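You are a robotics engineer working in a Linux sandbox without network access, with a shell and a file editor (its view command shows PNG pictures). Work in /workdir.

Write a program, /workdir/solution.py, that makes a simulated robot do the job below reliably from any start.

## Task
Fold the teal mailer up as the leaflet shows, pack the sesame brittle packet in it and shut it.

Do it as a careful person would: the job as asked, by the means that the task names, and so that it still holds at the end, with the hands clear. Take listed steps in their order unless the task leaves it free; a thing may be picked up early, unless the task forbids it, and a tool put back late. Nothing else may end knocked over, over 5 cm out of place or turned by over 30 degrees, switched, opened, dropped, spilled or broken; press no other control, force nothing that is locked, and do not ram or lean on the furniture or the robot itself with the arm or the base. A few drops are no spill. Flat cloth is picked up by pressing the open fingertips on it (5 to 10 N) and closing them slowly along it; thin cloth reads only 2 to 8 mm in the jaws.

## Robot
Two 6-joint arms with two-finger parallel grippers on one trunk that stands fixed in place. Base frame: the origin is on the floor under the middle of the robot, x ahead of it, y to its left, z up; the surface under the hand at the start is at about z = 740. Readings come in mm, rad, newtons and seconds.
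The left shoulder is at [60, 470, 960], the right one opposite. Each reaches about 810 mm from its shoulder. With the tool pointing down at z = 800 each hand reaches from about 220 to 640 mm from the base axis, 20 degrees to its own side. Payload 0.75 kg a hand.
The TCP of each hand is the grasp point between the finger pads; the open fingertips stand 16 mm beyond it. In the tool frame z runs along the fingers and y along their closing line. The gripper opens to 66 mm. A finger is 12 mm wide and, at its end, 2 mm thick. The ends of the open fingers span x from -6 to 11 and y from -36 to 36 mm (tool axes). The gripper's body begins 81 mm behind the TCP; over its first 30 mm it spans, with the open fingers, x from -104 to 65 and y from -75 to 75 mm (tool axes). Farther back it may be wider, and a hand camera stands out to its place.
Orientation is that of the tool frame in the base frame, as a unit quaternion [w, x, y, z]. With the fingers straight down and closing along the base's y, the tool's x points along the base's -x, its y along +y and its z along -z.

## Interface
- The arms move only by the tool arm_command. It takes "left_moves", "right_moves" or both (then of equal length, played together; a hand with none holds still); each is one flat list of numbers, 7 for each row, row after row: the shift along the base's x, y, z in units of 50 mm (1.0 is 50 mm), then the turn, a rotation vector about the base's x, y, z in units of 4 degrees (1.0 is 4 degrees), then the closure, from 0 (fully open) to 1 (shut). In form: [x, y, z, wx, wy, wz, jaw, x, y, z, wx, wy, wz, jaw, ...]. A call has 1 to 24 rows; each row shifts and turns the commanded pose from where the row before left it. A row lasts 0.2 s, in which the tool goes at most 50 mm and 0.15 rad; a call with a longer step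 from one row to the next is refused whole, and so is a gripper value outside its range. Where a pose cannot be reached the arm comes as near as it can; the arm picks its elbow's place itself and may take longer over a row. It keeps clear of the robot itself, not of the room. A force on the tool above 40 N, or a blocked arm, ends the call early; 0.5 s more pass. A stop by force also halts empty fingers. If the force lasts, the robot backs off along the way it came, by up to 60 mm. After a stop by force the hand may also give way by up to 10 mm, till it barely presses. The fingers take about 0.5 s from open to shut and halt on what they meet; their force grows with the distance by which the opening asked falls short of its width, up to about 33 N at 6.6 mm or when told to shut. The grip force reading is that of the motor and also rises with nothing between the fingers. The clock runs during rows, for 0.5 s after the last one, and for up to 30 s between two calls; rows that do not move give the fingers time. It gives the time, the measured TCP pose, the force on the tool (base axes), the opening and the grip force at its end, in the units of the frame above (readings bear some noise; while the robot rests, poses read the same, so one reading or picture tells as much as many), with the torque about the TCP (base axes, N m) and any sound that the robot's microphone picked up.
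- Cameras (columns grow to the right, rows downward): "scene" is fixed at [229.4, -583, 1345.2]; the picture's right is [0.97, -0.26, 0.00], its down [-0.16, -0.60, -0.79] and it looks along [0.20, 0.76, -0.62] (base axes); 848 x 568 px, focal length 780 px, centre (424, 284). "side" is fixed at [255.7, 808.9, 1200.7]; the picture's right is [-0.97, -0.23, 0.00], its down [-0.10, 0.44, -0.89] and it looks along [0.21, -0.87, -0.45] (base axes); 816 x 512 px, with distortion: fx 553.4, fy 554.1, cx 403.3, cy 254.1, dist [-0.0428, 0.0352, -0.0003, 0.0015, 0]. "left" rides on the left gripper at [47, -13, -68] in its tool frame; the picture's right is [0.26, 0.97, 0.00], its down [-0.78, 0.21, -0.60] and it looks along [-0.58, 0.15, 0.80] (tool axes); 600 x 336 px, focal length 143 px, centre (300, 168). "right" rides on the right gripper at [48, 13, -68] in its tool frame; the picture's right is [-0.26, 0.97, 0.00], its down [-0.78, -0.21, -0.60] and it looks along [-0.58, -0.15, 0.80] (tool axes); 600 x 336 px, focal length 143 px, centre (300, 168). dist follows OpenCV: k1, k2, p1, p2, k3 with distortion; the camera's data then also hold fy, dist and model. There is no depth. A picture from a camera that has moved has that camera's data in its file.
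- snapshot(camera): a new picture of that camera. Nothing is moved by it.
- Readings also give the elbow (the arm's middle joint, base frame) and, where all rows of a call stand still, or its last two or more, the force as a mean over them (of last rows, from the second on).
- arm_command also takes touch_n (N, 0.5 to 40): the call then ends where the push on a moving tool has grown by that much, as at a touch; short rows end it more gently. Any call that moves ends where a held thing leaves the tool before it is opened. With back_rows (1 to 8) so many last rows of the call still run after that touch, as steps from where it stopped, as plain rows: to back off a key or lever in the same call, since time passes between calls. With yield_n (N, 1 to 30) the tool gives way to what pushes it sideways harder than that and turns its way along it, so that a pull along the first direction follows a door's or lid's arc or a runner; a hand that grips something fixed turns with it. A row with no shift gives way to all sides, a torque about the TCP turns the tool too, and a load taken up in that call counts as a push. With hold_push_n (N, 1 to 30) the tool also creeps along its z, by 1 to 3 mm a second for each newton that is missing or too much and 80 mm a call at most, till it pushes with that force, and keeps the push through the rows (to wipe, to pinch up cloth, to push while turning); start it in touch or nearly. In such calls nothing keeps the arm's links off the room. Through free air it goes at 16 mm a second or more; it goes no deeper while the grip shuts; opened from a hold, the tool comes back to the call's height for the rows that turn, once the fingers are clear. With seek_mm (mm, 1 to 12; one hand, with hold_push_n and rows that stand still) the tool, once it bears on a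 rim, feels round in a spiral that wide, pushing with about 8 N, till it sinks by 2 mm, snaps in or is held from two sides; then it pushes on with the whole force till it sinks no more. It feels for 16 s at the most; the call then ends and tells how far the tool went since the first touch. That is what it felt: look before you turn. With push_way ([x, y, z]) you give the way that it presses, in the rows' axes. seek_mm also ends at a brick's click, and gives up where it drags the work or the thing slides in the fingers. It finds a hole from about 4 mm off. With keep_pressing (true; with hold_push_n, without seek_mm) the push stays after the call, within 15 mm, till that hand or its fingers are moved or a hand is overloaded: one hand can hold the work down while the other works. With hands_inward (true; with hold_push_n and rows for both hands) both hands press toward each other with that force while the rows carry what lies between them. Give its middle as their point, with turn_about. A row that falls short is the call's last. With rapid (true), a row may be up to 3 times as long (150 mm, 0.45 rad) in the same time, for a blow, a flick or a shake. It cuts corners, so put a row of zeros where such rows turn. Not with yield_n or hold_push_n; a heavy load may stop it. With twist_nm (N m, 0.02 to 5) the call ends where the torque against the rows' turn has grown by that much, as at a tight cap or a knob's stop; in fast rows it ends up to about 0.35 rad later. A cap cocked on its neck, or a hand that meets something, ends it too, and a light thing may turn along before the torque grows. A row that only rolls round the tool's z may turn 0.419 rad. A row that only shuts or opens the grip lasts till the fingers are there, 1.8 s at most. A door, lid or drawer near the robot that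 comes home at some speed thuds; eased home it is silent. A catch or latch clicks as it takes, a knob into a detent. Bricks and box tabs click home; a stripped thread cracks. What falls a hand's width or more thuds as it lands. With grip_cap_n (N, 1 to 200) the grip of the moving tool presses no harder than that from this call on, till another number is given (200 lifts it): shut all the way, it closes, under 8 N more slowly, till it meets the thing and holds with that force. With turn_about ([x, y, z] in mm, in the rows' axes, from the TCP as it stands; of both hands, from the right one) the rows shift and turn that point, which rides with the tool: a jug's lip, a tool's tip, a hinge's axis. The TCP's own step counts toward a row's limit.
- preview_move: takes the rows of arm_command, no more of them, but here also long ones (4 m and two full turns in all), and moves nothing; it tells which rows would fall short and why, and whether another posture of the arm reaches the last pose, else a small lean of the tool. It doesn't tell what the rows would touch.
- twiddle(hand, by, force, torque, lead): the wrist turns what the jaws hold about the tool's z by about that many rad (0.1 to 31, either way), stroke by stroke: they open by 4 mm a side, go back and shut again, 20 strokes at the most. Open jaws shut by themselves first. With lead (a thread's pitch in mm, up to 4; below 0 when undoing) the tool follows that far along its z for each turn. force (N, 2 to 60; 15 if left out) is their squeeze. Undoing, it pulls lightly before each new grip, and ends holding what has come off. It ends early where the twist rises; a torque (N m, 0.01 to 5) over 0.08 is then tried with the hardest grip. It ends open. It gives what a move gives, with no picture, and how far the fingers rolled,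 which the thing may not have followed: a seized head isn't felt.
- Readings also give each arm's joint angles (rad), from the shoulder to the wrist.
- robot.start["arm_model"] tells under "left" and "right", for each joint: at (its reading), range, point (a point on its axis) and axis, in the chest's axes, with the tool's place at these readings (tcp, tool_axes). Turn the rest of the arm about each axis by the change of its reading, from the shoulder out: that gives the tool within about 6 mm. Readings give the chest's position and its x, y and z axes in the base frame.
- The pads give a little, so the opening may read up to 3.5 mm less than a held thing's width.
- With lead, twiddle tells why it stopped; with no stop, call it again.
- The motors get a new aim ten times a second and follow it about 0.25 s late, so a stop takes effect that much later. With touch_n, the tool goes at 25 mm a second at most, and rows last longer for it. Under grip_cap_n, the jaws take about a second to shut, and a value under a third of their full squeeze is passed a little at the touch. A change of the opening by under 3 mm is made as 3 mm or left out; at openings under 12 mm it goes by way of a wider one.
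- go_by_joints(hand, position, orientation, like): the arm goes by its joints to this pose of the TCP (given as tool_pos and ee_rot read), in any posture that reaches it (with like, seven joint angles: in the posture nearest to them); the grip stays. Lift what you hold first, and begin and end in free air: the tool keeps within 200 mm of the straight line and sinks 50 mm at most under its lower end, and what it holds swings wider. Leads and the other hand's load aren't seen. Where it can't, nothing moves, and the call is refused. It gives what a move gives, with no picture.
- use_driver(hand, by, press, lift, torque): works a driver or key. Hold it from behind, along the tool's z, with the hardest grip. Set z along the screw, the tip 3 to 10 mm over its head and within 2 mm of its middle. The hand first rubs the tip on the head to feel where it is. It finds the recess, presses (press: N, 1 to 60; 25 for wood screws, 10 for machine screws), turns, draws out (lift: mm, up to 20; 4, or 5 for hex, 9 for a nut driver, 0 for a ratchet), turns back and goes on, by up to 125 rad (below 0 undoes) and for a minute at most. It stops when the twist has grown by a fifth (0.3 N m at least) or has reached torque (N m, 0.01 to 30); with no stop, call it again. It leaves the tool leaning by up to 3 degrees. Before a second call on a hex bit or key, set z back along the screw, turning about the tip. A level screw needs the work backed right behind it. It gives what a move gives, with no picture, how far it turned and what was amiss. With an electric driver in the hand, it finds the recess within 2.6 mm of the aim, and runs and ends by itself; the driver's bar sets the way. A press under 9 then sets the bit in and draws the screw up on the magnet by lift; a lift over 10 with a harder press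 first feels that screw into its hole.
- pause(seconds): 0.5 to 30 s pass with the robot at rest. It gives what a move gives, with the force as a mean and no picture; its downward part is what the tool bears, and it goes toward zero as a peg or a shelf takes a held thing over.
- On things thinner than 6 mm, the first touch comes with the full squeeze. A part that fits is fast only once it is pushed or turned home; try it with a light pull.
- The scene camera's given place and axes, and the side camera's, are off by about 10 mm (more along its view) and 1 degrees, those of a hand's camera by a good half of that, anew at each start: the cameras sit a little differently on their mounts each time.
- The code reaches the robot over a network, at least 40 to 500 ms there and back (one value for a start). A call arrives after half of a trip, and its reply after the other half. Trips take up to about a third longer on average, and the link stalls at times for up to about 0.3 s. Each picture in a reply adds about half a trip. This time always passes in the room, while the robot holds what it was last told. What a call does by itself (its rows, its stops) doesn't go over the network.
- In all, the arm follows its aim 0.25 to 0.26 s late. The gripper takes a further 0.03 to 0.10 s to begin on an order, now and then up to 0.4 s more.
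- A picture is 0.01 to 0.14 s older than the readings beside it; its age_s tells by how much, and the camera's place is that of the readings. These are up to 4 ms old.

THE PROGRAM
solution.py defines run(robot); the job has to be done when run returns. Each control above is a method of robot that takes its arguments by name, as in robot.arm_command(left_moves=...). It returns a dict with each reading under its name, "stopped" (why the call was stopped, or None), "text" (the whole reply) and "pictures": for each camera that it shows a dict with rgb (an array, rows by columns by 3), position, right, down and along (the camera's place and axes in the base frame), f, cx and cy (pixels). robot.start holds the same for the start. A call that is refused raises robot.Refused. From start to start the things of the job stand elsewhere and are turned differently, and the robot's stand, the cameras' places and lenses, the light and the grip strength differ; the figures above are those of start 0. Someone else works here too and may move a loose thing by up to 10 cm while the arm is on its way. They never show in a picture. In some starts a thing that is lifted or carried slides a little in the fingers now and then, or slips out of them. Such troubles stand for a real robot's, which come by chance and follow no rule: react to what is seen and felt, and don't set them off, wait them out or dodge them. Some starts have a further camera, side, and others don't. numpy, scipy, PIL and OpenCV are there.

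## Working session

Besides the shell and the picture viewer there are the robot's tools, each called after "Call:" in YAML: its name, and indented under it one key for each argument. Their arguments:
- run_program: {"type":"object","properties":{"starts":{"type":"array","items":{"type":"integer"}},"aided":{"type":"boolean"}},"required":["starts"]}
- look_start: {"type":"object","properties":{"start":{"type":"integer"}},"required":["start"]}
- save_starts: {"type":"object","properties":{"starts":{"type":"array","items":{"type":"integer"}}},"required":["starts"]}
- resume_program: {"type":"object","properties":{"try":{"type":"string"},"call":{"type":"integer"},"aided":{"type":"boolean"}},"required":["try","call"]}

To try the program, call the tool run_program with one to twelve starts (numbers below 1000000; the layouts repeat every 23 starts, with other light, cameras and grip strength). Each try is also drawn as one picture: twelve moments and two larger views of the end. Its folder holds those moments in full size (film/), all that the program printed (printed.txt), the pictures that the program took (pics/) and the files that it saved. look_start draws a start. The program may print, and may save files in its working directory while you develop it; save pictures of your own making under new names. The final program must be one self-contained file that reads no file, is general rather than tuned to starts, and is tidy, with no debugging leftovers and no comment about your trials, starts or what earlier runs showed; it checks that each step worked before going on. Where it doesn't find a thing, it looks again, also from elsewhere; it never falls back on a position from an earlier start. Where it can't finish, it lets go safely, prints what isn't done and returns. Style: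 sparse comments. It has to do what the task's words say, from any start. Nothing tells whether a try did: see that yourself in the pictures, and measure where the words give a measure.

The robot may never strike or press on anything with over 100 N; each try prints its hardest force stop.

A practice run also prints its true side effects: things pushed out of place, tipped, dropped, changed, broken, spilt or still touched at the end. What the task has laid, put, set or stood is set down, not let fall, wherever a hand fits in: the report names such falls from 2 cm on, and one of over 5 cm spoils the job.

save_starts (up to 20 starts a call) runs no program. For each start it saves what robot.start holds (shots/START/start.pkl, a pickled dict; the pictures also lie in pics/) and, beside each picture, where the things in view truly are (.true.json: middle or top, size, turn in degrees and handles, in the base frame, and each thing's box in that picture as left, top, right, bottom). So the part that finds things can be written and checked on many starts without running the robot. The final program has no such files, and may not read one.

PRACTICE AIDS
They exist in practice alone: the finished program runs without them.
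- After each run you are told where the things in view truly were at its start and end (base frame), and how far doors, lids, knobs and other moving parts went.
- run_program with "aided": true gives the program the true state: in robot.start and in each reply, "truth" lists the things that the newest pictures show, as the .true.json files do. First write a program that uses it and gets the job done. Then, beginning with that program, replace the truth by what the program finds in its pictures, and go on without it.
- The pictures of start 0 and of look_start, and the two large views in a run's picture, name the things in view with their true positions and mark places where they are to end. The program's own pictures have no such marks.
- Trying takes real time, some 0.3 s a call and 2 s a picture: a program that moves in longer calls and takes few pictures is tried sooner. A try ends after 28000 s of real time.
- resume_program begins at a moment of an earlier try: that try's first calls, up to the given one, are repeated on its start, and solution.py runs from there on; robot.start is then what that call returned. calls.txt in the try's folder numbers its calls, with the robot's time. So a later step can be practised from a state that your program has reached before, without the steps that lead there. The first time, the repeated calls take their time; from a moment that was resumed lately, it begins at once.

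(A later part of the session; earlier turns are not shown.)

```bash
cd /workdir && cat steps.py
```

```text
from sight import *

UPRIGHT = 96
MIDDLE = np.array([0, 45.0, 0])


def laid(pose, points):
    """Where points of a thing lie when it has this pose on the table."""
    return np.asarray(points, float) @ about_z(pose[2]).T + [*pose[:2], TABLE]


def between(start, goal, count, share=1.0):
    """Poses on the way from one to another, turning about the blank's middle."""
    first, last, spin = laid(start, MIDDLE), laid(goal, MIDDLE), wrap(goal[2] - start[2])
    return [np.r_[(first + k * (last - first) - about_z(start[2] + k * spin) @ MIDDLE)[:2], start[2] + k * spin]
            for k in np.linspace(0, share, count)]


class Hinge:
    """A crease, seen from the place on it where a finger works: points by angle and radius."""

    def __init__(self, point, out, up=(0, 0, 1), camera=0, aside=(0, 0)):
        self.point, self.out, self.up, self.aside = (np.array(v, float) for v in (point, out, up, aside))
        self.camera = camera

    def along(self, angle):
        c, s = cos_sin(angle)
        return c * self.out + s * self.up

    def at(self, angle, radius):
        return self.point + radius * self.along(angle)

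    def lean(self, lean):
        """A number leans the hand outward from the hinge; a tuple gives its axes in full."""
        return (*self.out[:2] * lean + self.aside, self.camera) if np.isscalar(lean) else lean

    def force(self, angle, inward, around):
        return -inward * self.along(angle) + around * self.along(angle + 90)


class Watcher(Rig):
    """Keeps track of the mailer through all cameras."""

    def __init__(self, robot):
        super().__init__(robot)
        self.belief, self.cameras = Belief(self.hands), list(robot.start["pictures"])
        for hand in self.hands:
            hand.mount = find_mount(hand, View(hand.name, robot.start["pictures"][hand.name]))
        self.doubts = {}

    @property
    def pose(self):
        return self.belief.x[:3].copy()

    def angle(self, hinge):
        return self.belief.x[self.belief.index(hinge)]

    def off(self, pose):
        """How far the mailer lies from a pose, a degree counting as 2.5 mm."""
        return max(np.linalg.norm(self.pose[:2] - pose[:2]), 2.5 * abs(wrap(self.pose[2] - pose[2])))

    def expect(self, angles, spread=7):
        """Hinges should now stand at these angles; the next inspection finds out whether they do."""
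        for hinge, angle in angles.items():
            self.doubts.setdefault(hinge, self.angle(hinge))
            self.belief.expect(hinge, angle, spread)

    def views(self, cameras):
        views = []
        for name in cameras:
            views.append(View(name, self.robot.snapshot(camera=name)["pictures"][name]))
            if name in HANDS:
                views[-1].joints = self.belief.hands[name].joints
                self.belief.forget_play(self.belief.hands[name])
            self.belief.aim(views[-1], self.belief.x)
        return views

    def look(self, hand):
        """Set a hand right by its own picture of the mailer; where that does not fit, all cameras are asked."""
        belief, views = self.belief, self.views([hand.name])
        belief.loosen(0.7, 1)
        fit = belief.refine(views, belief.x)
        if fit.share < 0.62:
            belief.loosen(4, 7)
            fit = max(fit, belief.refine(views, belief.x), key=lambda f: f.score)
        self.note("look", hand, fit)
        if fit.share < 0.55:
            self.inspect()
        else:
            belief.adopt(fit)

    def inspect(self, reach=(120, 120), spin=45):
        """Find the mailer and the hinges in doubt in all cameras, searching where they are not as expected."""
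        belief, views = self.belief, self.views(self.cameras)
        belief.loosen(3, 2)
        fit = belief.refine(views, belief.x)
        if fit.share < 0.68:
            belief.loosen(15)
            belief.x = belief.search(views, belief.search(views, belief.x, reach, spin, 14), (15, 15), 9, 5)
            fit = max(fit, belief.refine(views, belief.refine(views, belief.x).x), key=lambda f: f.score)
        hinges = sorted(self.doubts, key=belief.index)
        if not all(belief.confirms(fit, hinge) for hinge in hinges):
            self.note("doubt " + str([h for h in hinges if not belief.confirms(fit, h)]), None, fit)
            first = fit
            for guess in ({}, self.doubts):
                belief.adopt(first)
                for hinge in hinges:
                    belief.expect(hinge, guess.get(hinge, self.angle(hinge)), 6)
                belief.loosen(1.5)
                for hinge in hinges:
                    belief.sweep(views, belief.x.copy(), hinge)
                other = belief.refine(views, belief.x)
                fit = other if other.score > max(fit.score, first.score + 4) else fit
        self.note("inspect", None, fit)
        if fit.share < 0.5:
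            raise Trouble("the mailer cannot be made out")
        belief.adopt(fit)
        self.doubts = {}
        for view in views:
            belief.aim(view, belief.x)
        return views


class Folder(Watcher):
    """The moves of the hands on the mailer; points and axes are in the mailer's frame."""

    HOME = {"left": (330, 270, 990), "right": (330, -230, 990)}

    def way(self, vector):
        return about_z(self.pose[2]) @ np.asarray(vector, float)

    def place(self, point):
        return laid(self.pose, point)

    def local(self, hand):
        return about_z(-self.pose[2]) @ (hand.at() - self.place((0, 0, 0)))

    def axes(self, lean_u, lean_v, camera):
        return self.way(tool_axes(lean_u, lean_v, camera))

    def go(self, hand, *way, **options):
        """Move through waypoints (tip, axes, jaw, push) given in the mailer's frame."""
        def world(point=None, axes=None, jaw=None, push=None):
            return (None if point is None else self.place(point), None if axes is None else self.axes(*axes),
                    jaw, None if push is None else self.way(push))
        return self.move(hand, *[world(*w) for w in way], **options)

    def enter(self, hand, point, axes, jaw, tip, height=130, via=(0, 0), clear=14):
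        """Travel to a place high over a point and come down to just above it."""
        hand.tip, point = tip, np.array(point, float)
        high, pose = np.array([point[0] + via[0], point[1] + via[1], height]), self.pose
        low = np.array([high[0], high[1], min(height, point[2] + clear + 25)])
        self.play({hand: hand.swing(self.place(high), self.axes(*axes), jaw)})
        for way in ((), ((low, axes), (point + [0, 0, clear],))):
            if way:
                self.go(hand, *way, step=25)
            self.look(hand)
            if self.off(pose) > 20:
                raise Trouble("the mailer has moved")

    def leave(self, hand, height=130, via=(0, 0)):
        here = self.local(hand)
        self.go(hand, (here + [0, 0, 4], None, None, (0, 0, 0)), (here + [*via, 25],),
                ((here[0] + via[0], here[1] + via[1], height),), step=30)

    def home(self, *hands):
        for hand in hands:
            hand.tip = TIP
        self.play({h: h.swing(np.array(self.HOME[h.name]), tool_axes(0, 0, 180), 0) for h in hands})

    def hold(self, hand, point, axes, force=15, **entry):
        self.enter(hand, (*point, 3), axes, 1, TIP, **entry)
        self.go(hand, ((*point, 6),), step=6)
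        self.press(hand, force)
        self.note("hold", hand)

    def arc(self, hand, hinge, *stations, step=15, **options):
        """Carry the fingertip round a hinge through stations (angle, radius, lean, force inward, force around)."""
        rows = [np.r_[a, r, hinge.lean(lean), inward, around] for a, r, lean, inward, around in stations]
        rows = rows[:1] + [a + (b - a) * k for a, b in zip(rows, rows[1:])
                           for k in np.linspace(0, 1, int(abs(b[0] - a[0]) / 10) + 2)[1:]]
        return self.go(hand, *[(hinge.at(a, r), lean, None, hinge.force(a, inward, around))
                               for a, r, *lean, inward, around in rows], step=step, **options)

    def find_edge(self, hand, hinge, length, lean, inward, opening=66):
        """Land the open hand's outer finger outside a panel and slide it against the edge; gives its radius."""
        side = np.sign(tool_axes(0, 0, hinge.camera)[:, 1] @ hinge.out)
        outside = hinge.at(0, length + 9)
        self.enter(hand, outside, hinge.lean(lean), 1 - opening / 66, TIP + side * JAW * opening / 66)
        self.go(hand, (outside + [0, 0, 4],), step=5)
        self.press(hand, 4)
        hinge.point[2] = self.local(hand)[2]
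        self.note("landed", hand)
        self.go(hand, (hinge.at(0, length + 5), None, None, hinge.force(0, 3, -4)),
                (hinge.at(0, length), None, None, hinge.force(0, 5, -4)), (None, None, None, hinge.force(0, inward, -3)), step=3)
        self.note("edge", hand)
        return min((self.local(hand) - hinge.point) @ hinge.out, length + 1)

    def peel(self, hand, hinge, length, angle, inward=11, around=2):
        """Raise a flat panel's edge by friction till its crease gives."""
        r = self.find_edge(hand, hinge, length, 20, inward)
        self.arc(hand, hinge, (4, r, 20, inward, 0.6), (14, r, 20, inward, around), (angle, r, 20, inward, around), step=12)
        self.note("peel", hand)
        self.arc(hand, hinge, (angle * 0.7, r, 20, inward / 2, 0), (angle * 0.45, r, 20, 0, 0),
                 (angle * 0.25, r + 4, 20, 0, 0), (angle * 0.25, r + 18, 20, 0, 0), step=12)
        self.note("peeled", hand)
        return r

    def slip_under(self, hand, hinge, edge, lean, overlap=7):
        self.go(hand, (hinge.at(0, edge + 14) + [0, 0, 8], hinge.lean(lean)), (hinge.at(0, edge + 10) + [0, 0, 2.5],),
                step=8)
        self.go(hand, (hinge.at(0, edge - overlap) + [0, 0, 2.5],), step=5)
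        self.note("under", hand)

    def crease_front(self):
        """Lift the blank by its lid, with the front wall held down, so that lid and front wall stay a little raised."""
        left, right = self.hands
        self.hold(right, (0, -66), (22, -28, 200), 13)
        lid = Hinge((-5, 107, 0), (0, 1, 0), camera=180, aside=(-10, 0))
        r = self.peel(left, lid, 153.3, 31) + 161
        front = Hinge(lid.point - [0, 161, 0], (0, 1, 0), camera=180, aside=(-10, 0))
        self.slip_under(left, front, r, 28)
        self.arc(left, front, (5, r - 14, 28, 0, 1.2), (40, r - 24, 28, 0, 1.2), (75, r - 36, 28, 0, 1.2), step=20)
        self.note("swept", left)
        self.arc(left, front, (70, r - 30, 28, 0, 0), (45, r - 18, 28, 0, 0), step=20)
        self.leave(right, height=110, via=(0, -20))
        self.arc(left, front, (40, r - 18, 28, 0, 0), (5, r - 16, 28, 0, 0), (4, r + 22, 28, 0, 0), step=20)
        self.leave(left, height=100)
        self.go(right, ((60, -140, 120),))
        self.expect({"front": 24, "lid": 10}, 5)

    def raise_front(self):
        left, right = self.hands
        self.hold(left, (-10, -12), (-30, 35, -130), 15, height=80)
        hinge = Hinge((35, -54, 0), (0, -1, 0), camera=180, aside=(22, 0))
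        r = self.find_edge(right, hinge, 46, 24, 4, opening=33)
        self.arc(right, hinge, (10, r, 24, 5, 3), (30, min(r + 3, 45), 24, 5, 7), (55, 41, 24, 1, 8), (90, 42, 24, 0, 8),
                 (115, 44, 24, 2, 8), (133, 42, 24, 3, 9))
        self.robot.pause(seconds=10)
        self.note("front over", right)
        self.arc(right, hinge, (128, 42, 24, 0, 0), (75, 45, 24, 0, 0), (65, 80, 24, 0, 0))
        self.leave(left, height=80, via=(-15, 25))
        self.go(right, ((120, -90, 110),))
        self.expect({"front": 82})

    def hold_flap(self):
        self.hold(self.right, (133, -30), (31, -24, -140), 13, height=80, via=(15, -5))

    def raise_back(self):
        left, right = self.hands
        self.hold_flap()
        hinge, r = Hinge((-15, 54, 0), (0, 1, 0), camera=180, aside=(-10, 0)), 203
        self.enter(left, hinge.at(0, r + 14), hinge.lean(32), 0, TIP + JAW * np.sign(tool_axes(0, 0, 180)[1, 1]))
        self.slip_under(left, hinge, r, 32)
        self.arc(left, hinge, (10, r - 10, 32, 0, 1.8), (60, r - 14, 32, 0, 1.8), (140, r - 16, 32, 0, 1.8), step=20)
        self.note("back 140", left)
        self.arc(left, hinge, (130, r - 16, 32, 0, 0), (66, r - 14, 32, 0, 0), (58, r + 22, 32, 0, 0), (48, r + 22, 32, 0, 0), step=20)
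        self.note("back free", left)

    def come_behind(self):
        self.hold_flap()
        hinge = Hinge((-15, 54, 0), (0, 1, 0), camera=180, aside=(-10, 0))
        self.enter(self.left, hinge.at(30, 240), hinge.lean(44), 1, TIP, height=170)

    def overfold_back(self):
        """Lead the lid forward with the upper finger till the lower one lies on the back wall, and press that down."""
        left, right = self.hands
        hinge, left.tip = Hinge((0, 54, 0), (0, 1, 0), camera=180, aside=(-10, 0)), TIP

        def finger(angle, radius, opening, inward=0, around=0):
            return (hinge.at(angle, radius) + hinge.along(136) * opening / 2, hinge.lean(44), 1 - abs(opening) / 66,
                    hinge.force(angle, inward, around))
        self.go(left, finger(45, 215, -66), finger(45, 106, -66))
        self.go(left, *[finger(angle, 106, -66, 0, around) for angle, around in zip(range(55, 126, 10), np.linspace(0, 4, 8))],
                finger(122, 43, 66, 2, 6), finger(130, 43, 56, 3, 8), step=12)
        self.note("back 130", left)
        self.go(left, finger(138, 43, 40, 4, 10), finger(144, 43, 20, 5, 12), finger(149, 43, 0, 5, 13.5), step=5)
        self.note("back 149", left)
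        self.expect({"back": 147, "lid": 7, "left back ear": -25, "right back ear": -25})
        self.leave(right, height=110, via=(22, -8))
        self.note("alone", left)
        lid = Hinge((35, 8, 6), (0, -1, 0), camera=180, aside=(15, 0))
        self.enter(right, lid.at(19, 178), lid.lean(8), 1, TIP, height=140)
        self.arc(right, lid, (19, 178, 8, 0, 0), (24, 156, 8, 2, 2), (50, 152, 14, 1, 2.3), (86, 150, 24, 0, 2.3))
        self.note("lid back", right)
        self.robot.pause(seconds=5)
        self.arc(right, lid, (80, 150, 22, 0, 0), (45, 160, 12, 0, 0), (45, 195, 8, 0, 0))
        self.go(right, ((150, -90, 120),))
        self.note("lid free", left)
        self.expect({"back": 150, "lid": -30, "left back ear": -38, "right back ear": -38, "front": 81}, 9)
        self.belief.loosen(4)
        self.hold_flap()
        self.go(left, finger(138, 43, 30, 3, 7), finger(120, 43, 66, 3, 3), finger(95, 45, 66, 1, 0), finger(60, 55, 66), finger(35, 110, 0),
                finger(35, 170, 0), finger(45, 250, 0), step=12)
        self.note("back rest", left)
        self.expect({"back": 88, "lid": -26, "left back ear": -25, "right back ear": -25}, 9)
        self.leave(right, height=110, via=(22, -8))
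        self.go(left, ((-40, 200, 260),))
        self.home(left)

    def wall(self, name, height):
        """Where the front or back wall stands at a height, along the box's width."""
        return (54 + height / np.tan(np.radians(self.angle(name)))) * (1 if name == "back" else -1)
< truncated lines 304-345 >
...elf.go(hand, *[(hinge.at(a, r) + [0, 0, z], lean, None, (0, 0, 0))
                        for a, r, z in ((128, 40, 0), (105, 44, 3), (88, 50, 14), (85, 54, 40))], step=12)
        self.go(hand, ((130 * s, -20, 110),))
        self.note("ear free", hand)
        self.expect({f"{hand.name} {name} ear": 88})
        self.belief.expect("back", self.angle("back") - 3 * back, 4)

    def seat_ear(self, hand):
        """Press the back ear down onto the bottom, which draws the back wall upright."""
        s = self.side_of(hand)
        point = np.array([82 * s, 18, 38])
        self.enter(hand, point, (8 * s, -20, -90), 0.4, TIP, height=120, clear=32, via=(0, -15))
        self.go(hand, (point,), (None, None, 1), (), (), step=8)
        self.go(hand, (point - [0, 8, 5], None, None, (0, -5, -5)), step=3)
        self.note("seated", hand)
        self.go(hand, (self.local(hand), None, None, (0, 0, 0)), (None, None, 0.5), (), (point + [0, -12, 45],), ((140 * s, -10, 110),))
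        self.belief.expect("back", 88, 3)

    def raise_side(self, hand):
        s = self.side_of(hand)
        foot = Hinge((85.9 * s, -8, 0), (s, 0, 0), camera=-90, aside=(0, 2))
        top = Hinge((82.5 * s, -8, 54), (s, 0, 0), camera=-90, aside=(0, -10))
        r = self.find_edge(hand, foot, 112.8, 20, 11, opening=40)
        bend = Hinge(foot.at(0, 54), foot.out, camera=foot.camera, aside=foot.aside)
        r -= 54
        self.arc(hand, bend, (5, r, 20, 11, 0.6), (18, r, 20, 11, 1.5), (30, r, 20, 10, 2.5), (50, r - 1, 20, 6, 4),
                 (68, r - 2, 20, 4, 5), step=6)
        self.note("side 68", hand)
        self.arc(hand, bend, (62, r - 2, 20, 3, 2), (40, r + 1, 20, 0, 0), (25, r + 18, 20, 0, 0), step=8)
        self.note("side released", hand)
        self.slip_under(hand, foot, r + 48, 28, 10)
        self.arc(hand, foot, (10, 94, 28, 1, 2), (24, 85, 28, 1, 3), (45, 82, 20, 1, 2.5), step=10)
        self.note("side 45", hand)
        self.arc(hand, foot, (85, 88, 15, 0, 2.5))
        self.note("side 85", hand)
        self.arc(hand, top, (100, 40, 15, 0, 4), (150, 40, 15, 0, 5.5))
        self.note("top 150", hand)
        self.arc(hand, top, (135, 40, 15, 0, 0), (90, 42, 15, 0, 0), (30, 48, 15, 0, 0), (10, 70, 15, 0, 0))
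        self.note("side free", hand)
        self.go(hand, (top.at(10, 70) + [0, 0, 60],))
        self.expect({hand.name + " outer": 47, hand.name + " top": 27})
        self.belief.expect(hand.name + " inner", 4, 3)

    def lock_side(self, hand):
        """Roll the inner wall over with one finger while the other holds the outer wall to the ears, and pinch."""
        s = self.side_of(hand)
        top = Hinge((82 * s, -6, 54), (s, 0, 0), camera=-90, aside=(0, -15))
        hand.tip, way = TIP, []
        for angle, radius, lean, around, outer in ((15, 75, 15, 0, None), (50, 45, 15, 2, None), (90, 38, 15, 3, None), (130, 36, 17, 4, None),
                                                   (163, 35, 20, 5, None), (166, 42, 20, 5, 85), (200, 40, 14, 6, 85),
                                                   (220, 42, 9, 5, 86), (240, 43, 4, 2, 86), (250, 42, 2, 0, 86)):
            inner, (c, sin) = top.at(angle, radius), cos_sin(lean)
            opening = (outer - s * inner[0]) / c if outer else 64
            way.append((inner + opening / 2 * np.array([s * c, 0, -sin]), top.lean(lean), 1 - opening / 66,
                        top.force(angle, 0, around) - top.out * (4 if outer else 0)))
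        self.go(hand, (way[0][0] + [0, 0, 55], *way[0][1:]), way[0])
        self.go(hand, *way[1:5], step=12)
        self.note("roll 163", hand)
        self.go(hand, way[5], (), step=5)
        self.note("roll 166", hand)
        self.go(hand, *way[6:8], step=5)
        self.note("roll 220", hand)
        self.go(hand, *way[8:], step=4)
        self.note("roll 255", hand)
        self.go(hand, *[(((86 - max(opening, 8) / 2) * s, -6, z), None, 1 - opening / 66, (-2 * s, 0, 0))
                        for opening, z in ((20, 18), (15, 21), (10, 25), (0, 29))], (), step=3)
        self.note(f"pinched {hand.opening}", hand)
        self.bear(hand, hand.at(), DOWN * 10)
        self.go(hand, (), (), grip_cap_n=11)
        self.note(f"capped {hand.opening}", hand)
        self.go(hand, (self.local(hand) - [0, 0, 8], None, None, DOWN * 18), step=3)
        self.note(f"wiped {hand.opening}", hand)
        self.go(hand, (self.local(hand), None, 0.8, (0, 0, 0)), (None, None, 0.6), (), ((90 * s, -20, 100),), grip_cap_n=200)
        self.note("side done", hand)

    def hold_lid(self, hand):
        """Pinch the lid through its tuck flap, stand it upright and press the box down by it."""
        s = self.side_of(hand)
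        lid = Hinge((32 * s, 54, 54.3), (0, 1, 0), camera=-90 - 90 * s, aside=(28 * s, 0))
        rest = 90 + self.angle("lid")
        upright = max(rest, 86)
        self.enter(hand, lid.at(rest, 153), lid.lean(-8), 0, TIP, height=lid.at(rest, 153)[2] + 28, clear=18)
        self.go(hand, (lid.at(rest, 135),), step=12)
        self.arc(hand, lid, (rest, 135, -8, 0, 0), (upright + 8 * (rest < upright), 132, 90 - upright, 0, 0))
        self.go(hand, (lid.at(upright, 125), None, 0.6), (lid.at(upright, 86),), (None, None, 1), (), (), step=10)
        self.note("lid pinched", hand)
        self.press(hand, 14)
        depth = self.local(hand)[2] - 54.3
        self.arc(hand, lid, (upright, depth, 90 - upright, 14, 0), (UPRIGHT, depth, 90 - UPRIGHT, 14, 2), step=6)
        self.note("lid held", hand)
        self.belief.expect("lid", UPRIGHT - 90, 4)
        self.belief.loosen(3)

    def release_lid(self, hand):
        here = self.local(hand)
        self.go(hand, (here, None, None, (0, 0, 0)), (here + [0, 8, 0], None, 0.3), (), (here + [0, 14, 85],),
                (here + [90 * self.side_of(hand), 0, 95],), step=15)
        self.belief.expect("lid", -4, 6)
        self.belief.loosen(3)

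    def fold_wing(self, hand):
        """Lead the wing round with the front finger, then pinch it to the lid against the rear one."""
        s, (c, sin) = self.side_of(hand), cos_sin(UPRIGHT)
        wing = Hinge((74.5 * s, 54 + 70 * c, 54.3 + 70 * sin), (s, 0, 0), (0, -sin, c))
        axes, way = (33 * s, 90 - UPRIGHT, 90 - 90 * s), []
        for angle, radius, around, opening in ((-48, 38, 0, 30), (-15, 28, 1, 30), (20, 27, 3, 45), (55, 30, 5, 55), (90, 32, 7, 55),
                                               (110, 33, 5, 36), (125, 34, 2, 29), (140, 36, 0, 23), (152, 38, 0, 17)):
            way.append((wing.at(angle, radius) - wing.up * opening / 2, axes, 1 - opening / 66, wing.force(angle, 0, around)))
        self.enter(hand, way[0][0], axes, way[0][2], TIP * [0, 1, 1], height=190, clear=32)
        self.go(hand, way[0], step=12)
        self.go(hand, *way[1:], step=8)
        self.note(f"wing over {hand.opening}", hand)
        self.robot.pause(seconds=4)
        self.go(hand, *[(wing.at(angle, 35) - wing.up * opening / 2, None, 1 - opening / 66, (0, 0, 0))
                        for angle, opening in ((135, 34), (110, 50), (80, 55), (60, 55))], step=10)
        self.go(hand, (self.local(hand) + [60 * s, 0, 60],))
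        self.note("wing free", hand)
        self.expect({hand.name + " wing": 92})

    def tilt_lid(self, hand, angle):
        s, here = self.side_of(hand), self.local(hand)
        lid, depth = Hinge((32 * s, 54, 54.3), (0, 1, 0), camera=-90 - 90 * s, aside=(28 * s, 0)), here[2] - 54.3
        self.arc(hand, lid, (UPRIGHT, depth, 90 - UPRIGHT, 14, 0), (angle, depth, 90 - angle, 14, 0), step=6)
        self.belief.expect("lid", angle - 92, 4)
        self.belief.loosen(3)

    def crease_tuck(self, hand, angle):
        """Slide the pinch up to the tuck flap and keep that upright while the lid is laid back."""
        s = self.side_of(hand)
        lid = Hinge((25 * s, 54, 54.3), (0, 1, 0), camera=-90 - 90 * s, aside=(23 * s, 0))

        def grip(angle, lean, depth=16):
            return lid.at(angle, 104.6) + depth * lid.along(90 - lean), lid.lean(lean)
        self.go(hand, (self.local(hand), None, None, (0, 0, 0)), (None, None, 0.65), (), grip(angle, 90 - angle), (None, None, 1), (), ())
        self.note("tuck pinched", hand)
        for angle, lean in ((65, 0), (50, -11), (35, -20), (20, -24), (10, -24)):
            self.go(hand, (*grip(angle, lean), None, lid.force(angle, 0, -3)), step=8)
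            self.note(f"tuck {angle}", hand)
        self.robot.pause(seconds=3)
        self.go(hand, (*grip(25, -22), None, (0, 0, 0)), grip(45, -18), (None, None, 0.2), (), grip(45, -18, 75), step=10)
        self.note("tuck free", hand)
        self.go(hand, ((150 * s, 60, 200),))
        self.expect({"lid": -45, "tuck": 57})

    def raise_lid(self):
        """Push the lid forward from behind, then stand the fingertips against the back wall."""
        hand, rest = self.left, 90 + self.angle("lid")
        lid = Hinge((0, 56, 54.3), (0, 1, 0), camera=180)
        self.enter(hand, lid.at(rest, 82) + [0, 32, -12], lid.lean(54), 1, TIP, height=150, clear=0, via=(0, 35))
        self.arc(hand, lid, (rest - 12, 86, 54, 0, 0), (rest, 82, 54, 0, 1.5), (101, 84, 54, 0, 3.5))
        self.note("lid forward", hand)
        self.robot.pause(seconds=4)
        self.arc(hand, lid, (99, 84, 54, 0, 0), (68, 75, 54, 0, 0))
        self.go(hand, ((0, 90, 50),))
        self.note("lid free", hand)
        self.expect({"lid": -4, "tuck": self.angle("tuck") - 3})

    def back_up(self):
        """Stand the left fingertips against the back wall."""
        hand, axes = self.left, (0, 54, 180)
        if np.linalg.norm(self.local(hand) - (0, 90, 50)) > 30:
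            self.enter(hand, (0, 90, 50), axes, 1, TIP, height=150, clear=0, via=(0, 60))
        self.go(hand, ((0, 70, 42), axes), ((0, 52, 42),), step=5)
        self.note("backed", self.left)

    def shut(self):
        """Lead the lid down by its tuck flap, squeeze that under between both fingers and press the lid home."""
        hand, lean = self.right, -20
        lid = Hinge((0, 54, 54.3), (0, 1, 0), camera=180)
        across = lid.along(-lean)

        def station(angle, tuck, slack, inward=0, around=0, above=0):
            front = lid.at(angle, 104.6) + 28 * lid.along(angle + tuck) + (1.4 + above) * lid.along(angle + tuck - 90)
            normal = lid.along(angle - 90)
            opening = max((1.4 - (front - lid.point) @ normal) / (across @ normal) + slack, 46 if slack > 5 else 0)
            return front + across * opening / 2, None, 1 - opening / 66, lid.force(angle + 15, inward, around)
        first = station(90 + self.angle("lid"), self.angle("tuck"), 15, above=10)
        self.enter(hand, first[0], lid.lean(lean), first[2], TIP, height=225, clear=10, via=(0, -25))
        rest, tuck = 90 + self.angle("lid"), self.angle("tuck")
        way = ((100, tuck + 6, 15, 1, 1.5), (115, 75, 15, 3, 2), (130, 85, 8, 6, 2.5), (143, 90, 0, 6, 3))
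        for point in ((rest, tuck, 15), *(point for point in way if point[0] > rest),
                      (145, 114, -1, 8, 3), (152, 114, -1, 8, 3.5), (160, 112, -1, 8, 4)):
            self.go(hand, station(*point), step=5)
            self.note(f"shut {point[0]:.0f} {hand.opening}", hand)
        rear = self.local(hand) + across * hand.opening / 2
        for point, lean, opening, force in ((rear, -8, 50, 4), ((-12, 79), -8, 60, 4), ((-12, 66), -8, 60, 7), ((-12, 55), -8, 60, 10)):
            self.go(hand, ((0, *point[-2:]) - lid.along(-lean) * opening / 2, lid.lean(lean), 1 - opening / 66, DOWN * force), step=5)
            self.note(f"down", hand)
        self.robot.pause(seconds=10)
        self.note("pressed", hand)
        self.go(hand, (self.local(hand), None, None, (0, 0, 0)), (self.local(hand) + [0, -20, 80],), step=10)
        self.note("left", hand)
        self.go(self.left, ((0, 80, 50),), ((0, 130, 130),))
        self.robot.pause(seconds=10)
        self.belief.loosen(4)
        self.expect({"lid": 91, "tuck": 88}, 3)

    def slide(self, hand, goal):
        """Slide the box to a pose by the wall that the hand pinches."""
        point, axes = self.local(hand) * [1, 0, 1] + [0, -54, 3], about_z(-self.pose[2]) @ hand.aim()[1]
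        poses = between(self.pose, goal, 7)
        self.move(hand, *[(laid(pose, point), about_z(pose[2]) @ axes, None, (0, 0, 0)) for pose in poses], step=12)
        self.belief.x[:3] = goal
        self.belief.loosen(6)
        self.note("slid", hand)

    def carry(self, goal):
        hand = self.right
        self.pinch_front(hand, 15, 20)
        self.slide(hand, goal)
        self.unclamp(hand)

    def drag(self, goal, near_edge):
        """Slide the flat blank to a pose under two fingertips; they creep on it, so they go a quarter farther."""
        poses = between(self.pose, goal, 6, 1.25)
        spots = self.belief.blank.inner_dots
        if self.angle("front") + self.angle("lid") > 4:
            spots = spots[np.abs(spots[:, 1]) < 32]
        tracks = np.array([laid(pose, spots) for pose in poses])[..., :2]
        middles = np.array([laid(pose, MIDDLE) for pose in poses])[:, None, :2]
        for hand in self.hands:
            aside = ((middles - tracks)[..., 1] * self.side_of(hand)).min(0)
            far = np.linalg.norm(tracks - hand.arm.points[0, :2], axis=2).max(0)
            merit = (np.minimum(aside, 125) - 0.4 * np.abs(tracks[..., 0] - max(390, near_edge + 70)).max(0)
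                     - 0.3 * np.maximum(far - 620, 0) - 5 * np.maximum(near_edge + 25 - tracks[..., 0], 0).max(0))
            best = merit.argmax()
            toward = np.r_[unit(hand.arm.points[0, :2] - tracks[:, best].mean(0)), 0]
            ends = [np.r_[point, TABLE + height] for point in tracks[[0, -1], best] for height in (0, 120)]
            lean = max((toward * degrees - [0, 6 * self.side_of(hand), 0] for degrees in range(0, 37, 6)),
                       key=lambda lean: min(10, *(hand.ease(tip, tool_axes(*lean[:2], 180)) for tip in ends)))
            lean = about_z(-self.pose[2]) @ lean
            self.enter(hand, spots[best] + [0, 0, 3], (*lean[:2], 180 - self.pose[2]), 1, TIP, height=80)
            self.go(hand, (spots[best] + [0, 0, 7],), step=6)
        for hand in self.hands:
            self.press(hand, 7)
        poses, paths = between(self.pose, goal, int(self.off(goal) / 8) + 4, 1.25), {}
        for hand in self.hands:
            track = np.array([laid(pose, self.local(hand)) for pose in poses])
            pulls = [3.5 * unit(d + 1e-6) + DOWN * 7 for d in np.diff(track, axis=0)]
            paths[hand] = hand.line([(p, None, None, f) for p, f in zip(track, pulls[:1] + pulls)], 50)
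        self.play(paths)
        self.belief.x[:3] = goal
        self.belief.loosen(10)
        self.note("dragged", hand)
        self.play({h: h.line([(h.at(), None, None, DOWN * 4), (h.at() - DOWN * 8, None, None, (0, 0, 0)), (h.at() - DOWN * 120,)], 20)
                   for h in self.hands})
```

```bash
cd /workdir && cat core.py dev.py
```

```text
import re

import numpy as np
from scipy.optimize import least_squares
from scipy.spatial.transform import Rotation

TABLE = 740.0
HANDS = ("left", "right")
DOWN = np.array([0.0, 0.0, -1.0])
TIP = np.array([3.3, 0.0, 16.0])
JAW = np.array([0.0, 33.0, 0.0])


class Trouble(Exception):
    """A step did not go as meant; the caller may look again and repeat it."""


def unit(v):
    v = np.asarray(v, float)
    return v / np.linalg.norm(v)


def turn(rotvec):
    return Rotation.from_rotvec(rotvec).as_matrix()


def rotvec(R):
    return Rotation.from_matrix(R).as_rotvec()


def about_z(degrees):
    return turn([0, 0, np.radians(degrees)])


def cos_sin(degrees):
    return np.cos(np.radians(degrees)), np.sin(np.radians(degrees))


def wrap(degrees):
    return (degrees + 180) % 360 - 180


def tool_axes(lean_x, lean_y, camera):
    """Fingers down, the hand leaning by these degrees, its camera side toward that azimuth."""
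    z = -unit([np.tan(np.radians(lean_x)), np.tan(np.radians(lean_y)), 1])
    x = np.array([*cos_sin(camera), 0])
    x = unit(x - z * (x @ z))
    return np.stack([x, np.cross(z, x), z], 1)


class Arm:
    """Kinematics of one arm, in the six joints that move."""

    MOVING = [0, 1, 3, 4, 5, 6]

    def __init__(self, start, name):
        model, chest = start["arm_model"][name], np.array([0, 0, 960.0])
        self.q0 = np.array(model["at"])[self.MOVING]
        self.range = np.array(model["range"])[self.MOVING]
        self.range[1, 1] -= 0.12
        self.points = np.array(model["point"])[self.MOVING] + chest
        self.axes = np.array([unit(model["axis"][j]) for j in self.MOVING])
        self.cross = [np.cross(np.eye(3), a) for a in self.axes]
        self.p0 = np.array(model["tcp"]) + chest
        self.R0 = Rotation.from_matrix(np.array(model["tool_axes"]).T).as_matrix()

    def chain(self, q):
        R, t, axes, points = np.eye(3), np.zeros(3), [], []
        for axis, point, K, d in zip(self.axes, self.points, self.cross, q - self.q0):
            axes.append(R @ axis)
            points.append(R @ point + t)
            r = np.eye(3) + np.sin(d) * K + (1 - np.cos(d)) * K @ K
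            t, R = t + R @ (point - r @ point), R @ r
        return R @ self.p0 + t, R @ self.R0, np.array(axes), np.array(points)

    def pose(self, q):
        return self.chain(q)[:2]

    def solve(self, p, R, q):
        for _ in range(30):
            p1, R1, axes, points = self.chain(q)
            miss = np.r_[p - p1, 200 * rotvec(R @ R1.T)]
            if np.abs(miss).max() < 0.02:
                break
            J = np.vstack([np.cross(axes, p1 - points).T, 200 * axes.T])
            step = np.linalg.solve(J.T @ J + 4 * np.eye(6), J.T @ miss)
            q = np.clip(q + step * min(1, 0.3 / np.abs(step).max()), *self.range.T)
        return q, np.linalg.norm(miss)

    def posture(self, p, R, near=None):
        """Joints for a pose with the wrist unflipped, or None."""
        heading = np.arctan2(*(p - self.points[0])[1::-1]) - np.arctan2(*(self.p0 - self.points[0])[1::-1])
        seeds = [np.array([self.q0[0] + heading * self.axes[0, 2], 0.6, 1.2, 0, 1.3, roll]) for roll in (0, 2, -2)]
        for seed in seeds if near is None else [near]:
            q, miss = self.solve(p, R, seed)
            if miss < 1 and (near is not None or abs(q[3]) < 2 and q[4] > 0.15):
                return q
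        return None


class Hand:
    """Turns wanted joint angles into rows that make up for the soft joints' sag and friction."""

    STIFFNESS = np.array([220, 235, 260, 75, 100, 30.0])

    def __init__(self, start, name):
        self.name, self.arm, self.error = name, Arm(start, name), np.zeros(6)
        self.read(start)
        self.q, self.sent = self.measured.copy(), self.reading
        self.sense, self.push = np.zeros(6), np.zeros(3)
        self.tip, self.jaw = TIP, 0.0

    def read(self, reply):
        w, x, y, z = reply[self.name + "_ee_rot"]
        self.reading = np.array(reply[self.name + "_tool_pos"], float), Rotation.from_quat([x, y, z, w]).as_matrix()
        self.force = np.array(reply[self.name + "_wrist_force"], float)
        self.opening = reply[self.name + "_opening"]
        self.joints = self.arm.solve(*self.reading, np.array(reply[self.name + "_joint angles"])[Arm.MOVING])[0]
        self.measured = self.joints + self.error
        self.p, self.R = self.arm.pose(self.measured)

    def correct(self, error):
        """Take the joints to lie this far from their readings."""
        self.q, self.error, self.measured = self.q + error - self.error, error, self.joints + error
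        self.p, self.R = self.arm.pose(self.measured)

    def at(self):
        return self.p + self.R @ self.tip

    def aim(self):
        p, R = self.arm.pose(self.q)
        return p + R @ self.tip, R

    def ease(self, tip, R):
        """How many degrees a pose lies from the limits of wrist and elbow."""
        q = self.arm.posture(tip - R @ TIP, R)
        if q is None:
            return -90
        q, limits = np.degrees(q), np.degrees(self.arm.range)
        return min(q[4] - 19, 165 - abs(q[5]), 63 - q[1], limits[2, 1] - q[2] - 12)

    def command(self, q):
        p, R, axes, points = self.arm.chain(q)
        reach = np.hypot(*(points[4] - points[1])[:2])
        sag = np.array([0, -0.055 * reach, -5.5, 2, 0, 1.5])
        friction = np.array([2.8, 9 + 0.024 * reach, 7.3, 3.5, 4.7, 3.5])
        load = np.cross(axes, p + R @ self.tip - points) @ self.push / self.STIFFNESS
        return self.arm.pose(q - self.error + (sag + friction * self.sense + load) / 1000)

    def row(self, q, jaw, push):
        self.q, self.jaw, self.push = q, jaw, push
        (p0, R0), (p, R) = self.sent, self.command(q)
        self.sent = (p, R)
        return np.r_[(p - p0) / 50, rotvec(R @ R0.T) / np.radians(4), jaw]

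    def levers(self, q):
        p, R, axes, points = self.arm.chain(q)
        return np.cross(axes, p + R @ self.tip - points)

    def give(self, force):
        """How far the fingertip yields to a force."""
        J = self.levers(self.q)
        return J.T @ (J @ force / self.STIFFNESS) / 1000

    def reach(self, tip, R, q=None):
        """Joints for a pose, near the given ones; at the end of its reach the hand leans toward the shoulder."""
        axis = np.cross(DOWN, unit((tip - self.arm.points[0]) * [1, 1, 0]))
        for lean in np.arange(0, 0.22, 0.02):
            axes = turn(axis * lean) @ R
            found = self.arm.posture(tip - axes @ self.tip, axes, q)
            if found is not None:
                return found
        raise Trouble(f"the {self.name} arm cannot reach {np.round(tip)}")

    def line(self, way, step):
        """Joint path through waypoints (tip, axes, jaw, push); what is None or left out stays."""
        now, q, path = [*self.aim(), self.jaw, self.push], self.q, []
        for point in way:
            new = [old if v is None else np.asarray(v, float) for v, old in zip([*point, *[None] * 4], now)]
            shift, spin = new[0] - now[0], rotvec(new[1] @ now[1].T)
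            n = int(max((np.linalg.norm(shift) + 20 * np.linalg.norm(spin)) / step, np.linalg.norm(spin) / 0.1)) + 1
            for k in np.arange(1, n + 1) / n:
                q = self.reach(now[0] + shift * k, turn(spin * k) @ now[1], q)
                path.append((q, float(now[2] + (new[2] - now[2]) * k), now[3] + (new[3] - now[3]) * k))
            now = new
        return path

    def swing(self, tip, R, jaw):
        """Joint path straight to a pose, for travel through free air."""
        goal = self.reach(tip, R)
        n = int(np.max(np.abs(goal - self.q) / [0.07, 0.07, 0.08, 0.12, 0.12, 0.13])) + 2
        return [(self.q + (goal - self.q) * k / n, jaw, np.zeros(3)) for k in range(1, n + 1)]


class Rig:
    """Both hands and the calls that move them."""

    carrying, clicks = False, 0

    def __init__(self, robot):
        self.robot = robot
        self.left, self.right = self.hands = [Hand(robot.start, name) for name in HANDS]

    def take(self, reply):
        for hand in self.hands:
            hand.read(reply)
        self.clicks += sum(line.count("click") for line in reply["text"].split("\n") if line.startswith("heard"))
        return reply

    def play(self, paths, **options):
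        """Send the hands along joint paths together."""
        n = max(len(path) for path in paths.values())
        paths = {hand: path + [path[-1]] * (n - len(path)) for hand, path in paths.items()}
        rows = {}
        for hand, path in paths.items():
            path = [(hand.q, hand.jaw, hand.push)] + path
            steps = np.diff([q for q, _, _ in path], axis=0)
            rows[hand] = []
            for point, step in zip(path, [steps[0], *steps]):
                hand.sense = np.where(np.abs(step) > 3e-4, np.sign(step), hand.sense)
                rows[hand].append(hand.row(*point))
        size = np.max([np.maximum(np.linalg.norm(r[:, :3], axis=1), np.linalg.norm(r[:, 3:6], axis=1) / 2.14)
                       for r in map(np.array, rows.values())], axis=0)
        cuts = (size * 1.01).astype(int) + 1
        for hand in rows:
            rows[hand] = np.array(rows[hand])
            rows[hand][:, :6] /= cuts[:, None]
            rows[hand] = np.repeat(rows[hand], cuts, axis=0)
        for first in range(0, cuts.sum(), 24):
            moves = {hand.name + "_moves": r[first:first + 24].ravel().tolist() for hand, r in rows.items()}
            reply = self.take(self.robot.arm_command(**moves, **options))
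            why = reply["stopped"] or ("an arm fell short" if "out of reach" in reply["text"] else None)
            if why:
                row = re.search(r"row (\d+)", why)
                done = min(max(np.searchsorted(np.cumsum(cuts), first + int(row[1]) if row else first) - 1, 0), n - 1)
                for hand in paths:
                    hand.q, hand.jaw, hand.push = paths[hand][done]
                if "held thing" in why and not self.carrying:
                    for hand in self.hands:
                        self.anchor(hand)
                    return self.play({hand: path[min(done + 1, n - 1):] for hand, path in paths.items()}, **options)
                for hand in self.hands:
                    hand.q, hand.push, hand.sent = hand.measured.copy(), np.zeros(3), hand.reading
                raise Trouble(why)
        return reply

    def move(self, hand, *way, step=20, **options):
        return self.play({hand: hand.line(way, step)}, **options)

    def bear(self, hand, point, force):
        """Push with a force on something that the fingertip rests against at a point."""
        q = hand.line([(point,)], 1000)[-1][0]
        hand.q, hand.sense = q, np.sign(hand.levers(q) @ force)
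        self.play({hand: [(q, hand.jaw, (hand.push + force) / 2), (q, hand.jaw, force)]})

    def press(self, hand, force):
        """Bear down till the fingertip rests on something, and keep that push."""
        spot, free = hand.aim()[0], -hand.give(DOWN * force)[2]
        for _ in range(8):
            before = hand.at()
            self.bear(hand, (*spot[:2], before[2]), DOWN * force)
            sunk = before[2] - hand.at()[2]
            if sunk < 0.6 * free:
                spot = hand.at()
            if sunk < 0.6 + 0.1 * free:
                return
        raise Trouble(f"the {hand.name} hand found nothing to press on")

    def anchor(self, hand):
        """Repeat a hand's command as an absolute move; after a stop, the pose that rows start from is not known."""
        p, R = hand.sent = hand.command(hand.q)
        x, y, z, w = Rotation.from_matrix(R).as_quat().tolist()
        self.take(self.robot.go_by_joints(hand=hand.name, position=p.tolist(), orientation=[w, x, y, z],
                                          like=np.insert(hand.q, 2, 0).tolist()))

    def ease_off(self, hand):
        """Rise a little from wherever the hand is, and from there on know its commanded pose."""
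        hand.q = hand.arm.solve(hand.p - DOWN * 12, hand.R, hand.measured)[0]
        hand.sense, hand.push = np.sign(hand.q - hand.measured), np.zeros(3)
        self.anchor(hand)
import sys,os,pickle,time,traceback; sys.path.insert(0,'/workdir')
from job import *
import job as jobmod
np.set_printoptions(precision=1,suppress=True,linewidth=200)
TRUE={'front wall':'front','back wall':'back','lid':'lid','tuck flap':'tuck',**{f'{w} {a}':f'{w} {b}' for w in HANDS for a,b in {'front ear':'front ear','back ear':'back ear','outer wall':'outer','wall top':'top','inner wall':'inner','lid wing':'wing'}.items()}}
AB={v:(v[0].upper() if v!='lid' else v) if ' ' not in v else ''.join(w[0] for w in v.split()[1:])+'-+'[v[0]=='r'] for v in TRUE.values()}
class Spy:
    def __init__(s,r,d): s.r=r; s.d=d; s.start=r.start; s.Refused=r.Refused
    def __getattr__(s,k):
        def f(*a,**kw):
            r=getattr(s.r,k)(*a,**kw); s.d.calls+=1; s.d.upd(r)
            ex=[l for l in r.get('text','').split('\n') if l and not l.startswith(('left_','right_','time','chest','left joints','right joints'))]
            if ex and k!='snapshot': s.d.P('  >',s.d.calls,ex)
            return r
        return f
class Stop(Exception): pass
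class Dev(Job):
    patience=3; until=None; shown={}
    def __init__(s,robot,resume=None):
        s.fake=type(robot).__name__=='Fake'; log=open('log.txt','w'); s.calls=0; s.truth={}; s.upd(robot.start)
        if resume:
            import glob; C=[pickle.load(open(glob.glob(f'/workdir/runs/{run}*/ck{call:03d}.pkl')[0],'rb')) for run,call in resume]
            s.__dict__.update(min(C,key=lambda c:sum(np.linalg.norm(h.reading[0]-robot.start[h.name+'_tool_pos']) for h in c['hands']))); s.belief.blank=Blank(); s.tries={}; s.belief.__dict__.setdefault('free',np.ones(19))
            if s.fake: robot.restore(s)
        else: Job.__init__(s,robot)
        s.log=log; s.robot=Spy(robot,s); s.recs=[]; s.lags=[]; s.t0=time.process_time()
        if s.fake: robot.job=s
    def upd(s,r):
        for t in r.get('truth',[]): s.truth[t['name'].replace('teal mailer ','')]=t
    def P(s,*a): print(*a,file=s.log,flush=True)
    def true_pose(s):
        m=s.truth.get('teal mailer'); return np.array([*m['centre'][:2],m['yaw']],float) if m else np.zeros(3)
    def angles(s): return {TRUE[k]:v['now'] for k,v in s.truth.items() if k in TRUE and 'now' in v}
    def note(s,tag,hand=None,fit=None):
        A=s.angles(); ch={k:v for k,v in A.items() if abs(v-s.shown.get(k,0))>1.9}; s.shown={**s.shown,**ch}; t=s.truth.get('teal mailer',{}).get('tilt')
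        o=[s.calls,tag,' '.join(f'{AB[k]}={v:.0f}' for k,v in ch.items()),*(['tilt',t] if t else [])]
        if fit is not None:
            e=fit.x[:3]-s.true_pose(); e[2]=wrap(e[2])
            o+=[hand.name[0] if hand else '',f'{fit.share:.2f}/{fit.expected.sum():.0f}','@',*fit.x[:3].round().astype(int),'err',*e.round().astype(int),' '.join(f'!{AB[k]}{fit.x[s.belief.index(k)]:.0f}' for k,v in A.items() if abs(fit.x[s.belief.index(k)]-v)>4)]
        elif hand: o+=[s.local(hand),'F',s.net(hand),'max',*[int(np.linalg.norm(h.force)) for h in s.hands]]
        s.P(*o)
    def net(s,h): return (about_z(-s.pose[2])@h.force).round().astype(int)
    def views(s,cameras):
        V=Job.views(s,cameras)
        s.recs.append(dict(call=s.calls,cams=list(cameras),x=s.belief.x.copy(),cov=s.belief.cov.astype('f8'),doubts=dict(s.doubts),joints={h.name:h.joints for h in s.hands},mounts={h.name:h.mount for h in s.hands},pose=s.true_pose(),angle=s.angles(),stage=[f.name for f in traceback.extract_stack() if 'job.py' in f.filename or 'steps.py' in f.filename]))
        pickle.dump(s.recs,open('recs.pkl','wb')); return V
    def begin(s,what):
        s.P('==',s.calls,what,'try',s.tries.get(what,0),f'cpu {time.process_time()-s.t0:.0f}',s.corner if len(s.tries)<2 else '')
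        if not s.fake:
            b=s.belief.blank; s.belief.blank=None
            pickle.dump({k:v for k,v in s.__dict__.items() if k not in('robot','log','fake','recs','lags')},open(f'ck{s.calls:03d}.pkl','wb')); s.belief.blank=b
        if s.until and s.until in what or s.tries.get(what,0)>=s.most: raise Stop
    most=3
    def go_on(s,until=None):
        s.until=until
        try: s.P('LEFT',s.work())
        except Stop: s.P('STOP')
        s.P('END',s.calls,s.true_pose(),{AB[k]:round(v) for k,v in s.angles().items()},s.truth.get('sesame brittle packet',{}).get('centre'))
class Dry(Dev):
    def press(s,hand,force): s.move(hand,(hand.aim()[0]-[0,0,3],))
    def look(s,hand): pass
    def inspect(s,*a): s.doubts={}
    def survey(s):
        s.belief.x[:3]=s.true_pose(); s.home(*s.hands); s.corner=np.array(s.robot.r.corner,float); p=s.truth['sesame brittle packet']; s.packet=np.r_[p['centre'][:2],p['yaw']]
    def see_packet(s,cameras,near,*a,**k): return np.array(near,float)
    def lock_side(s,h): Job.lock_side(s,h); s.clicks+=2
    def note(s,tag,*a):
        if 'TROUBLE' in tag: print(tag,[f'{x.name}:{x.lineno}' for x in traceback.extract_tb(sys.exc_info()[2])][1:-1]); raise Stop
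def Make(robot,resume=None): return (Dry if type(robot).__name__=='Fake' else Dev)(robot,resume)
```

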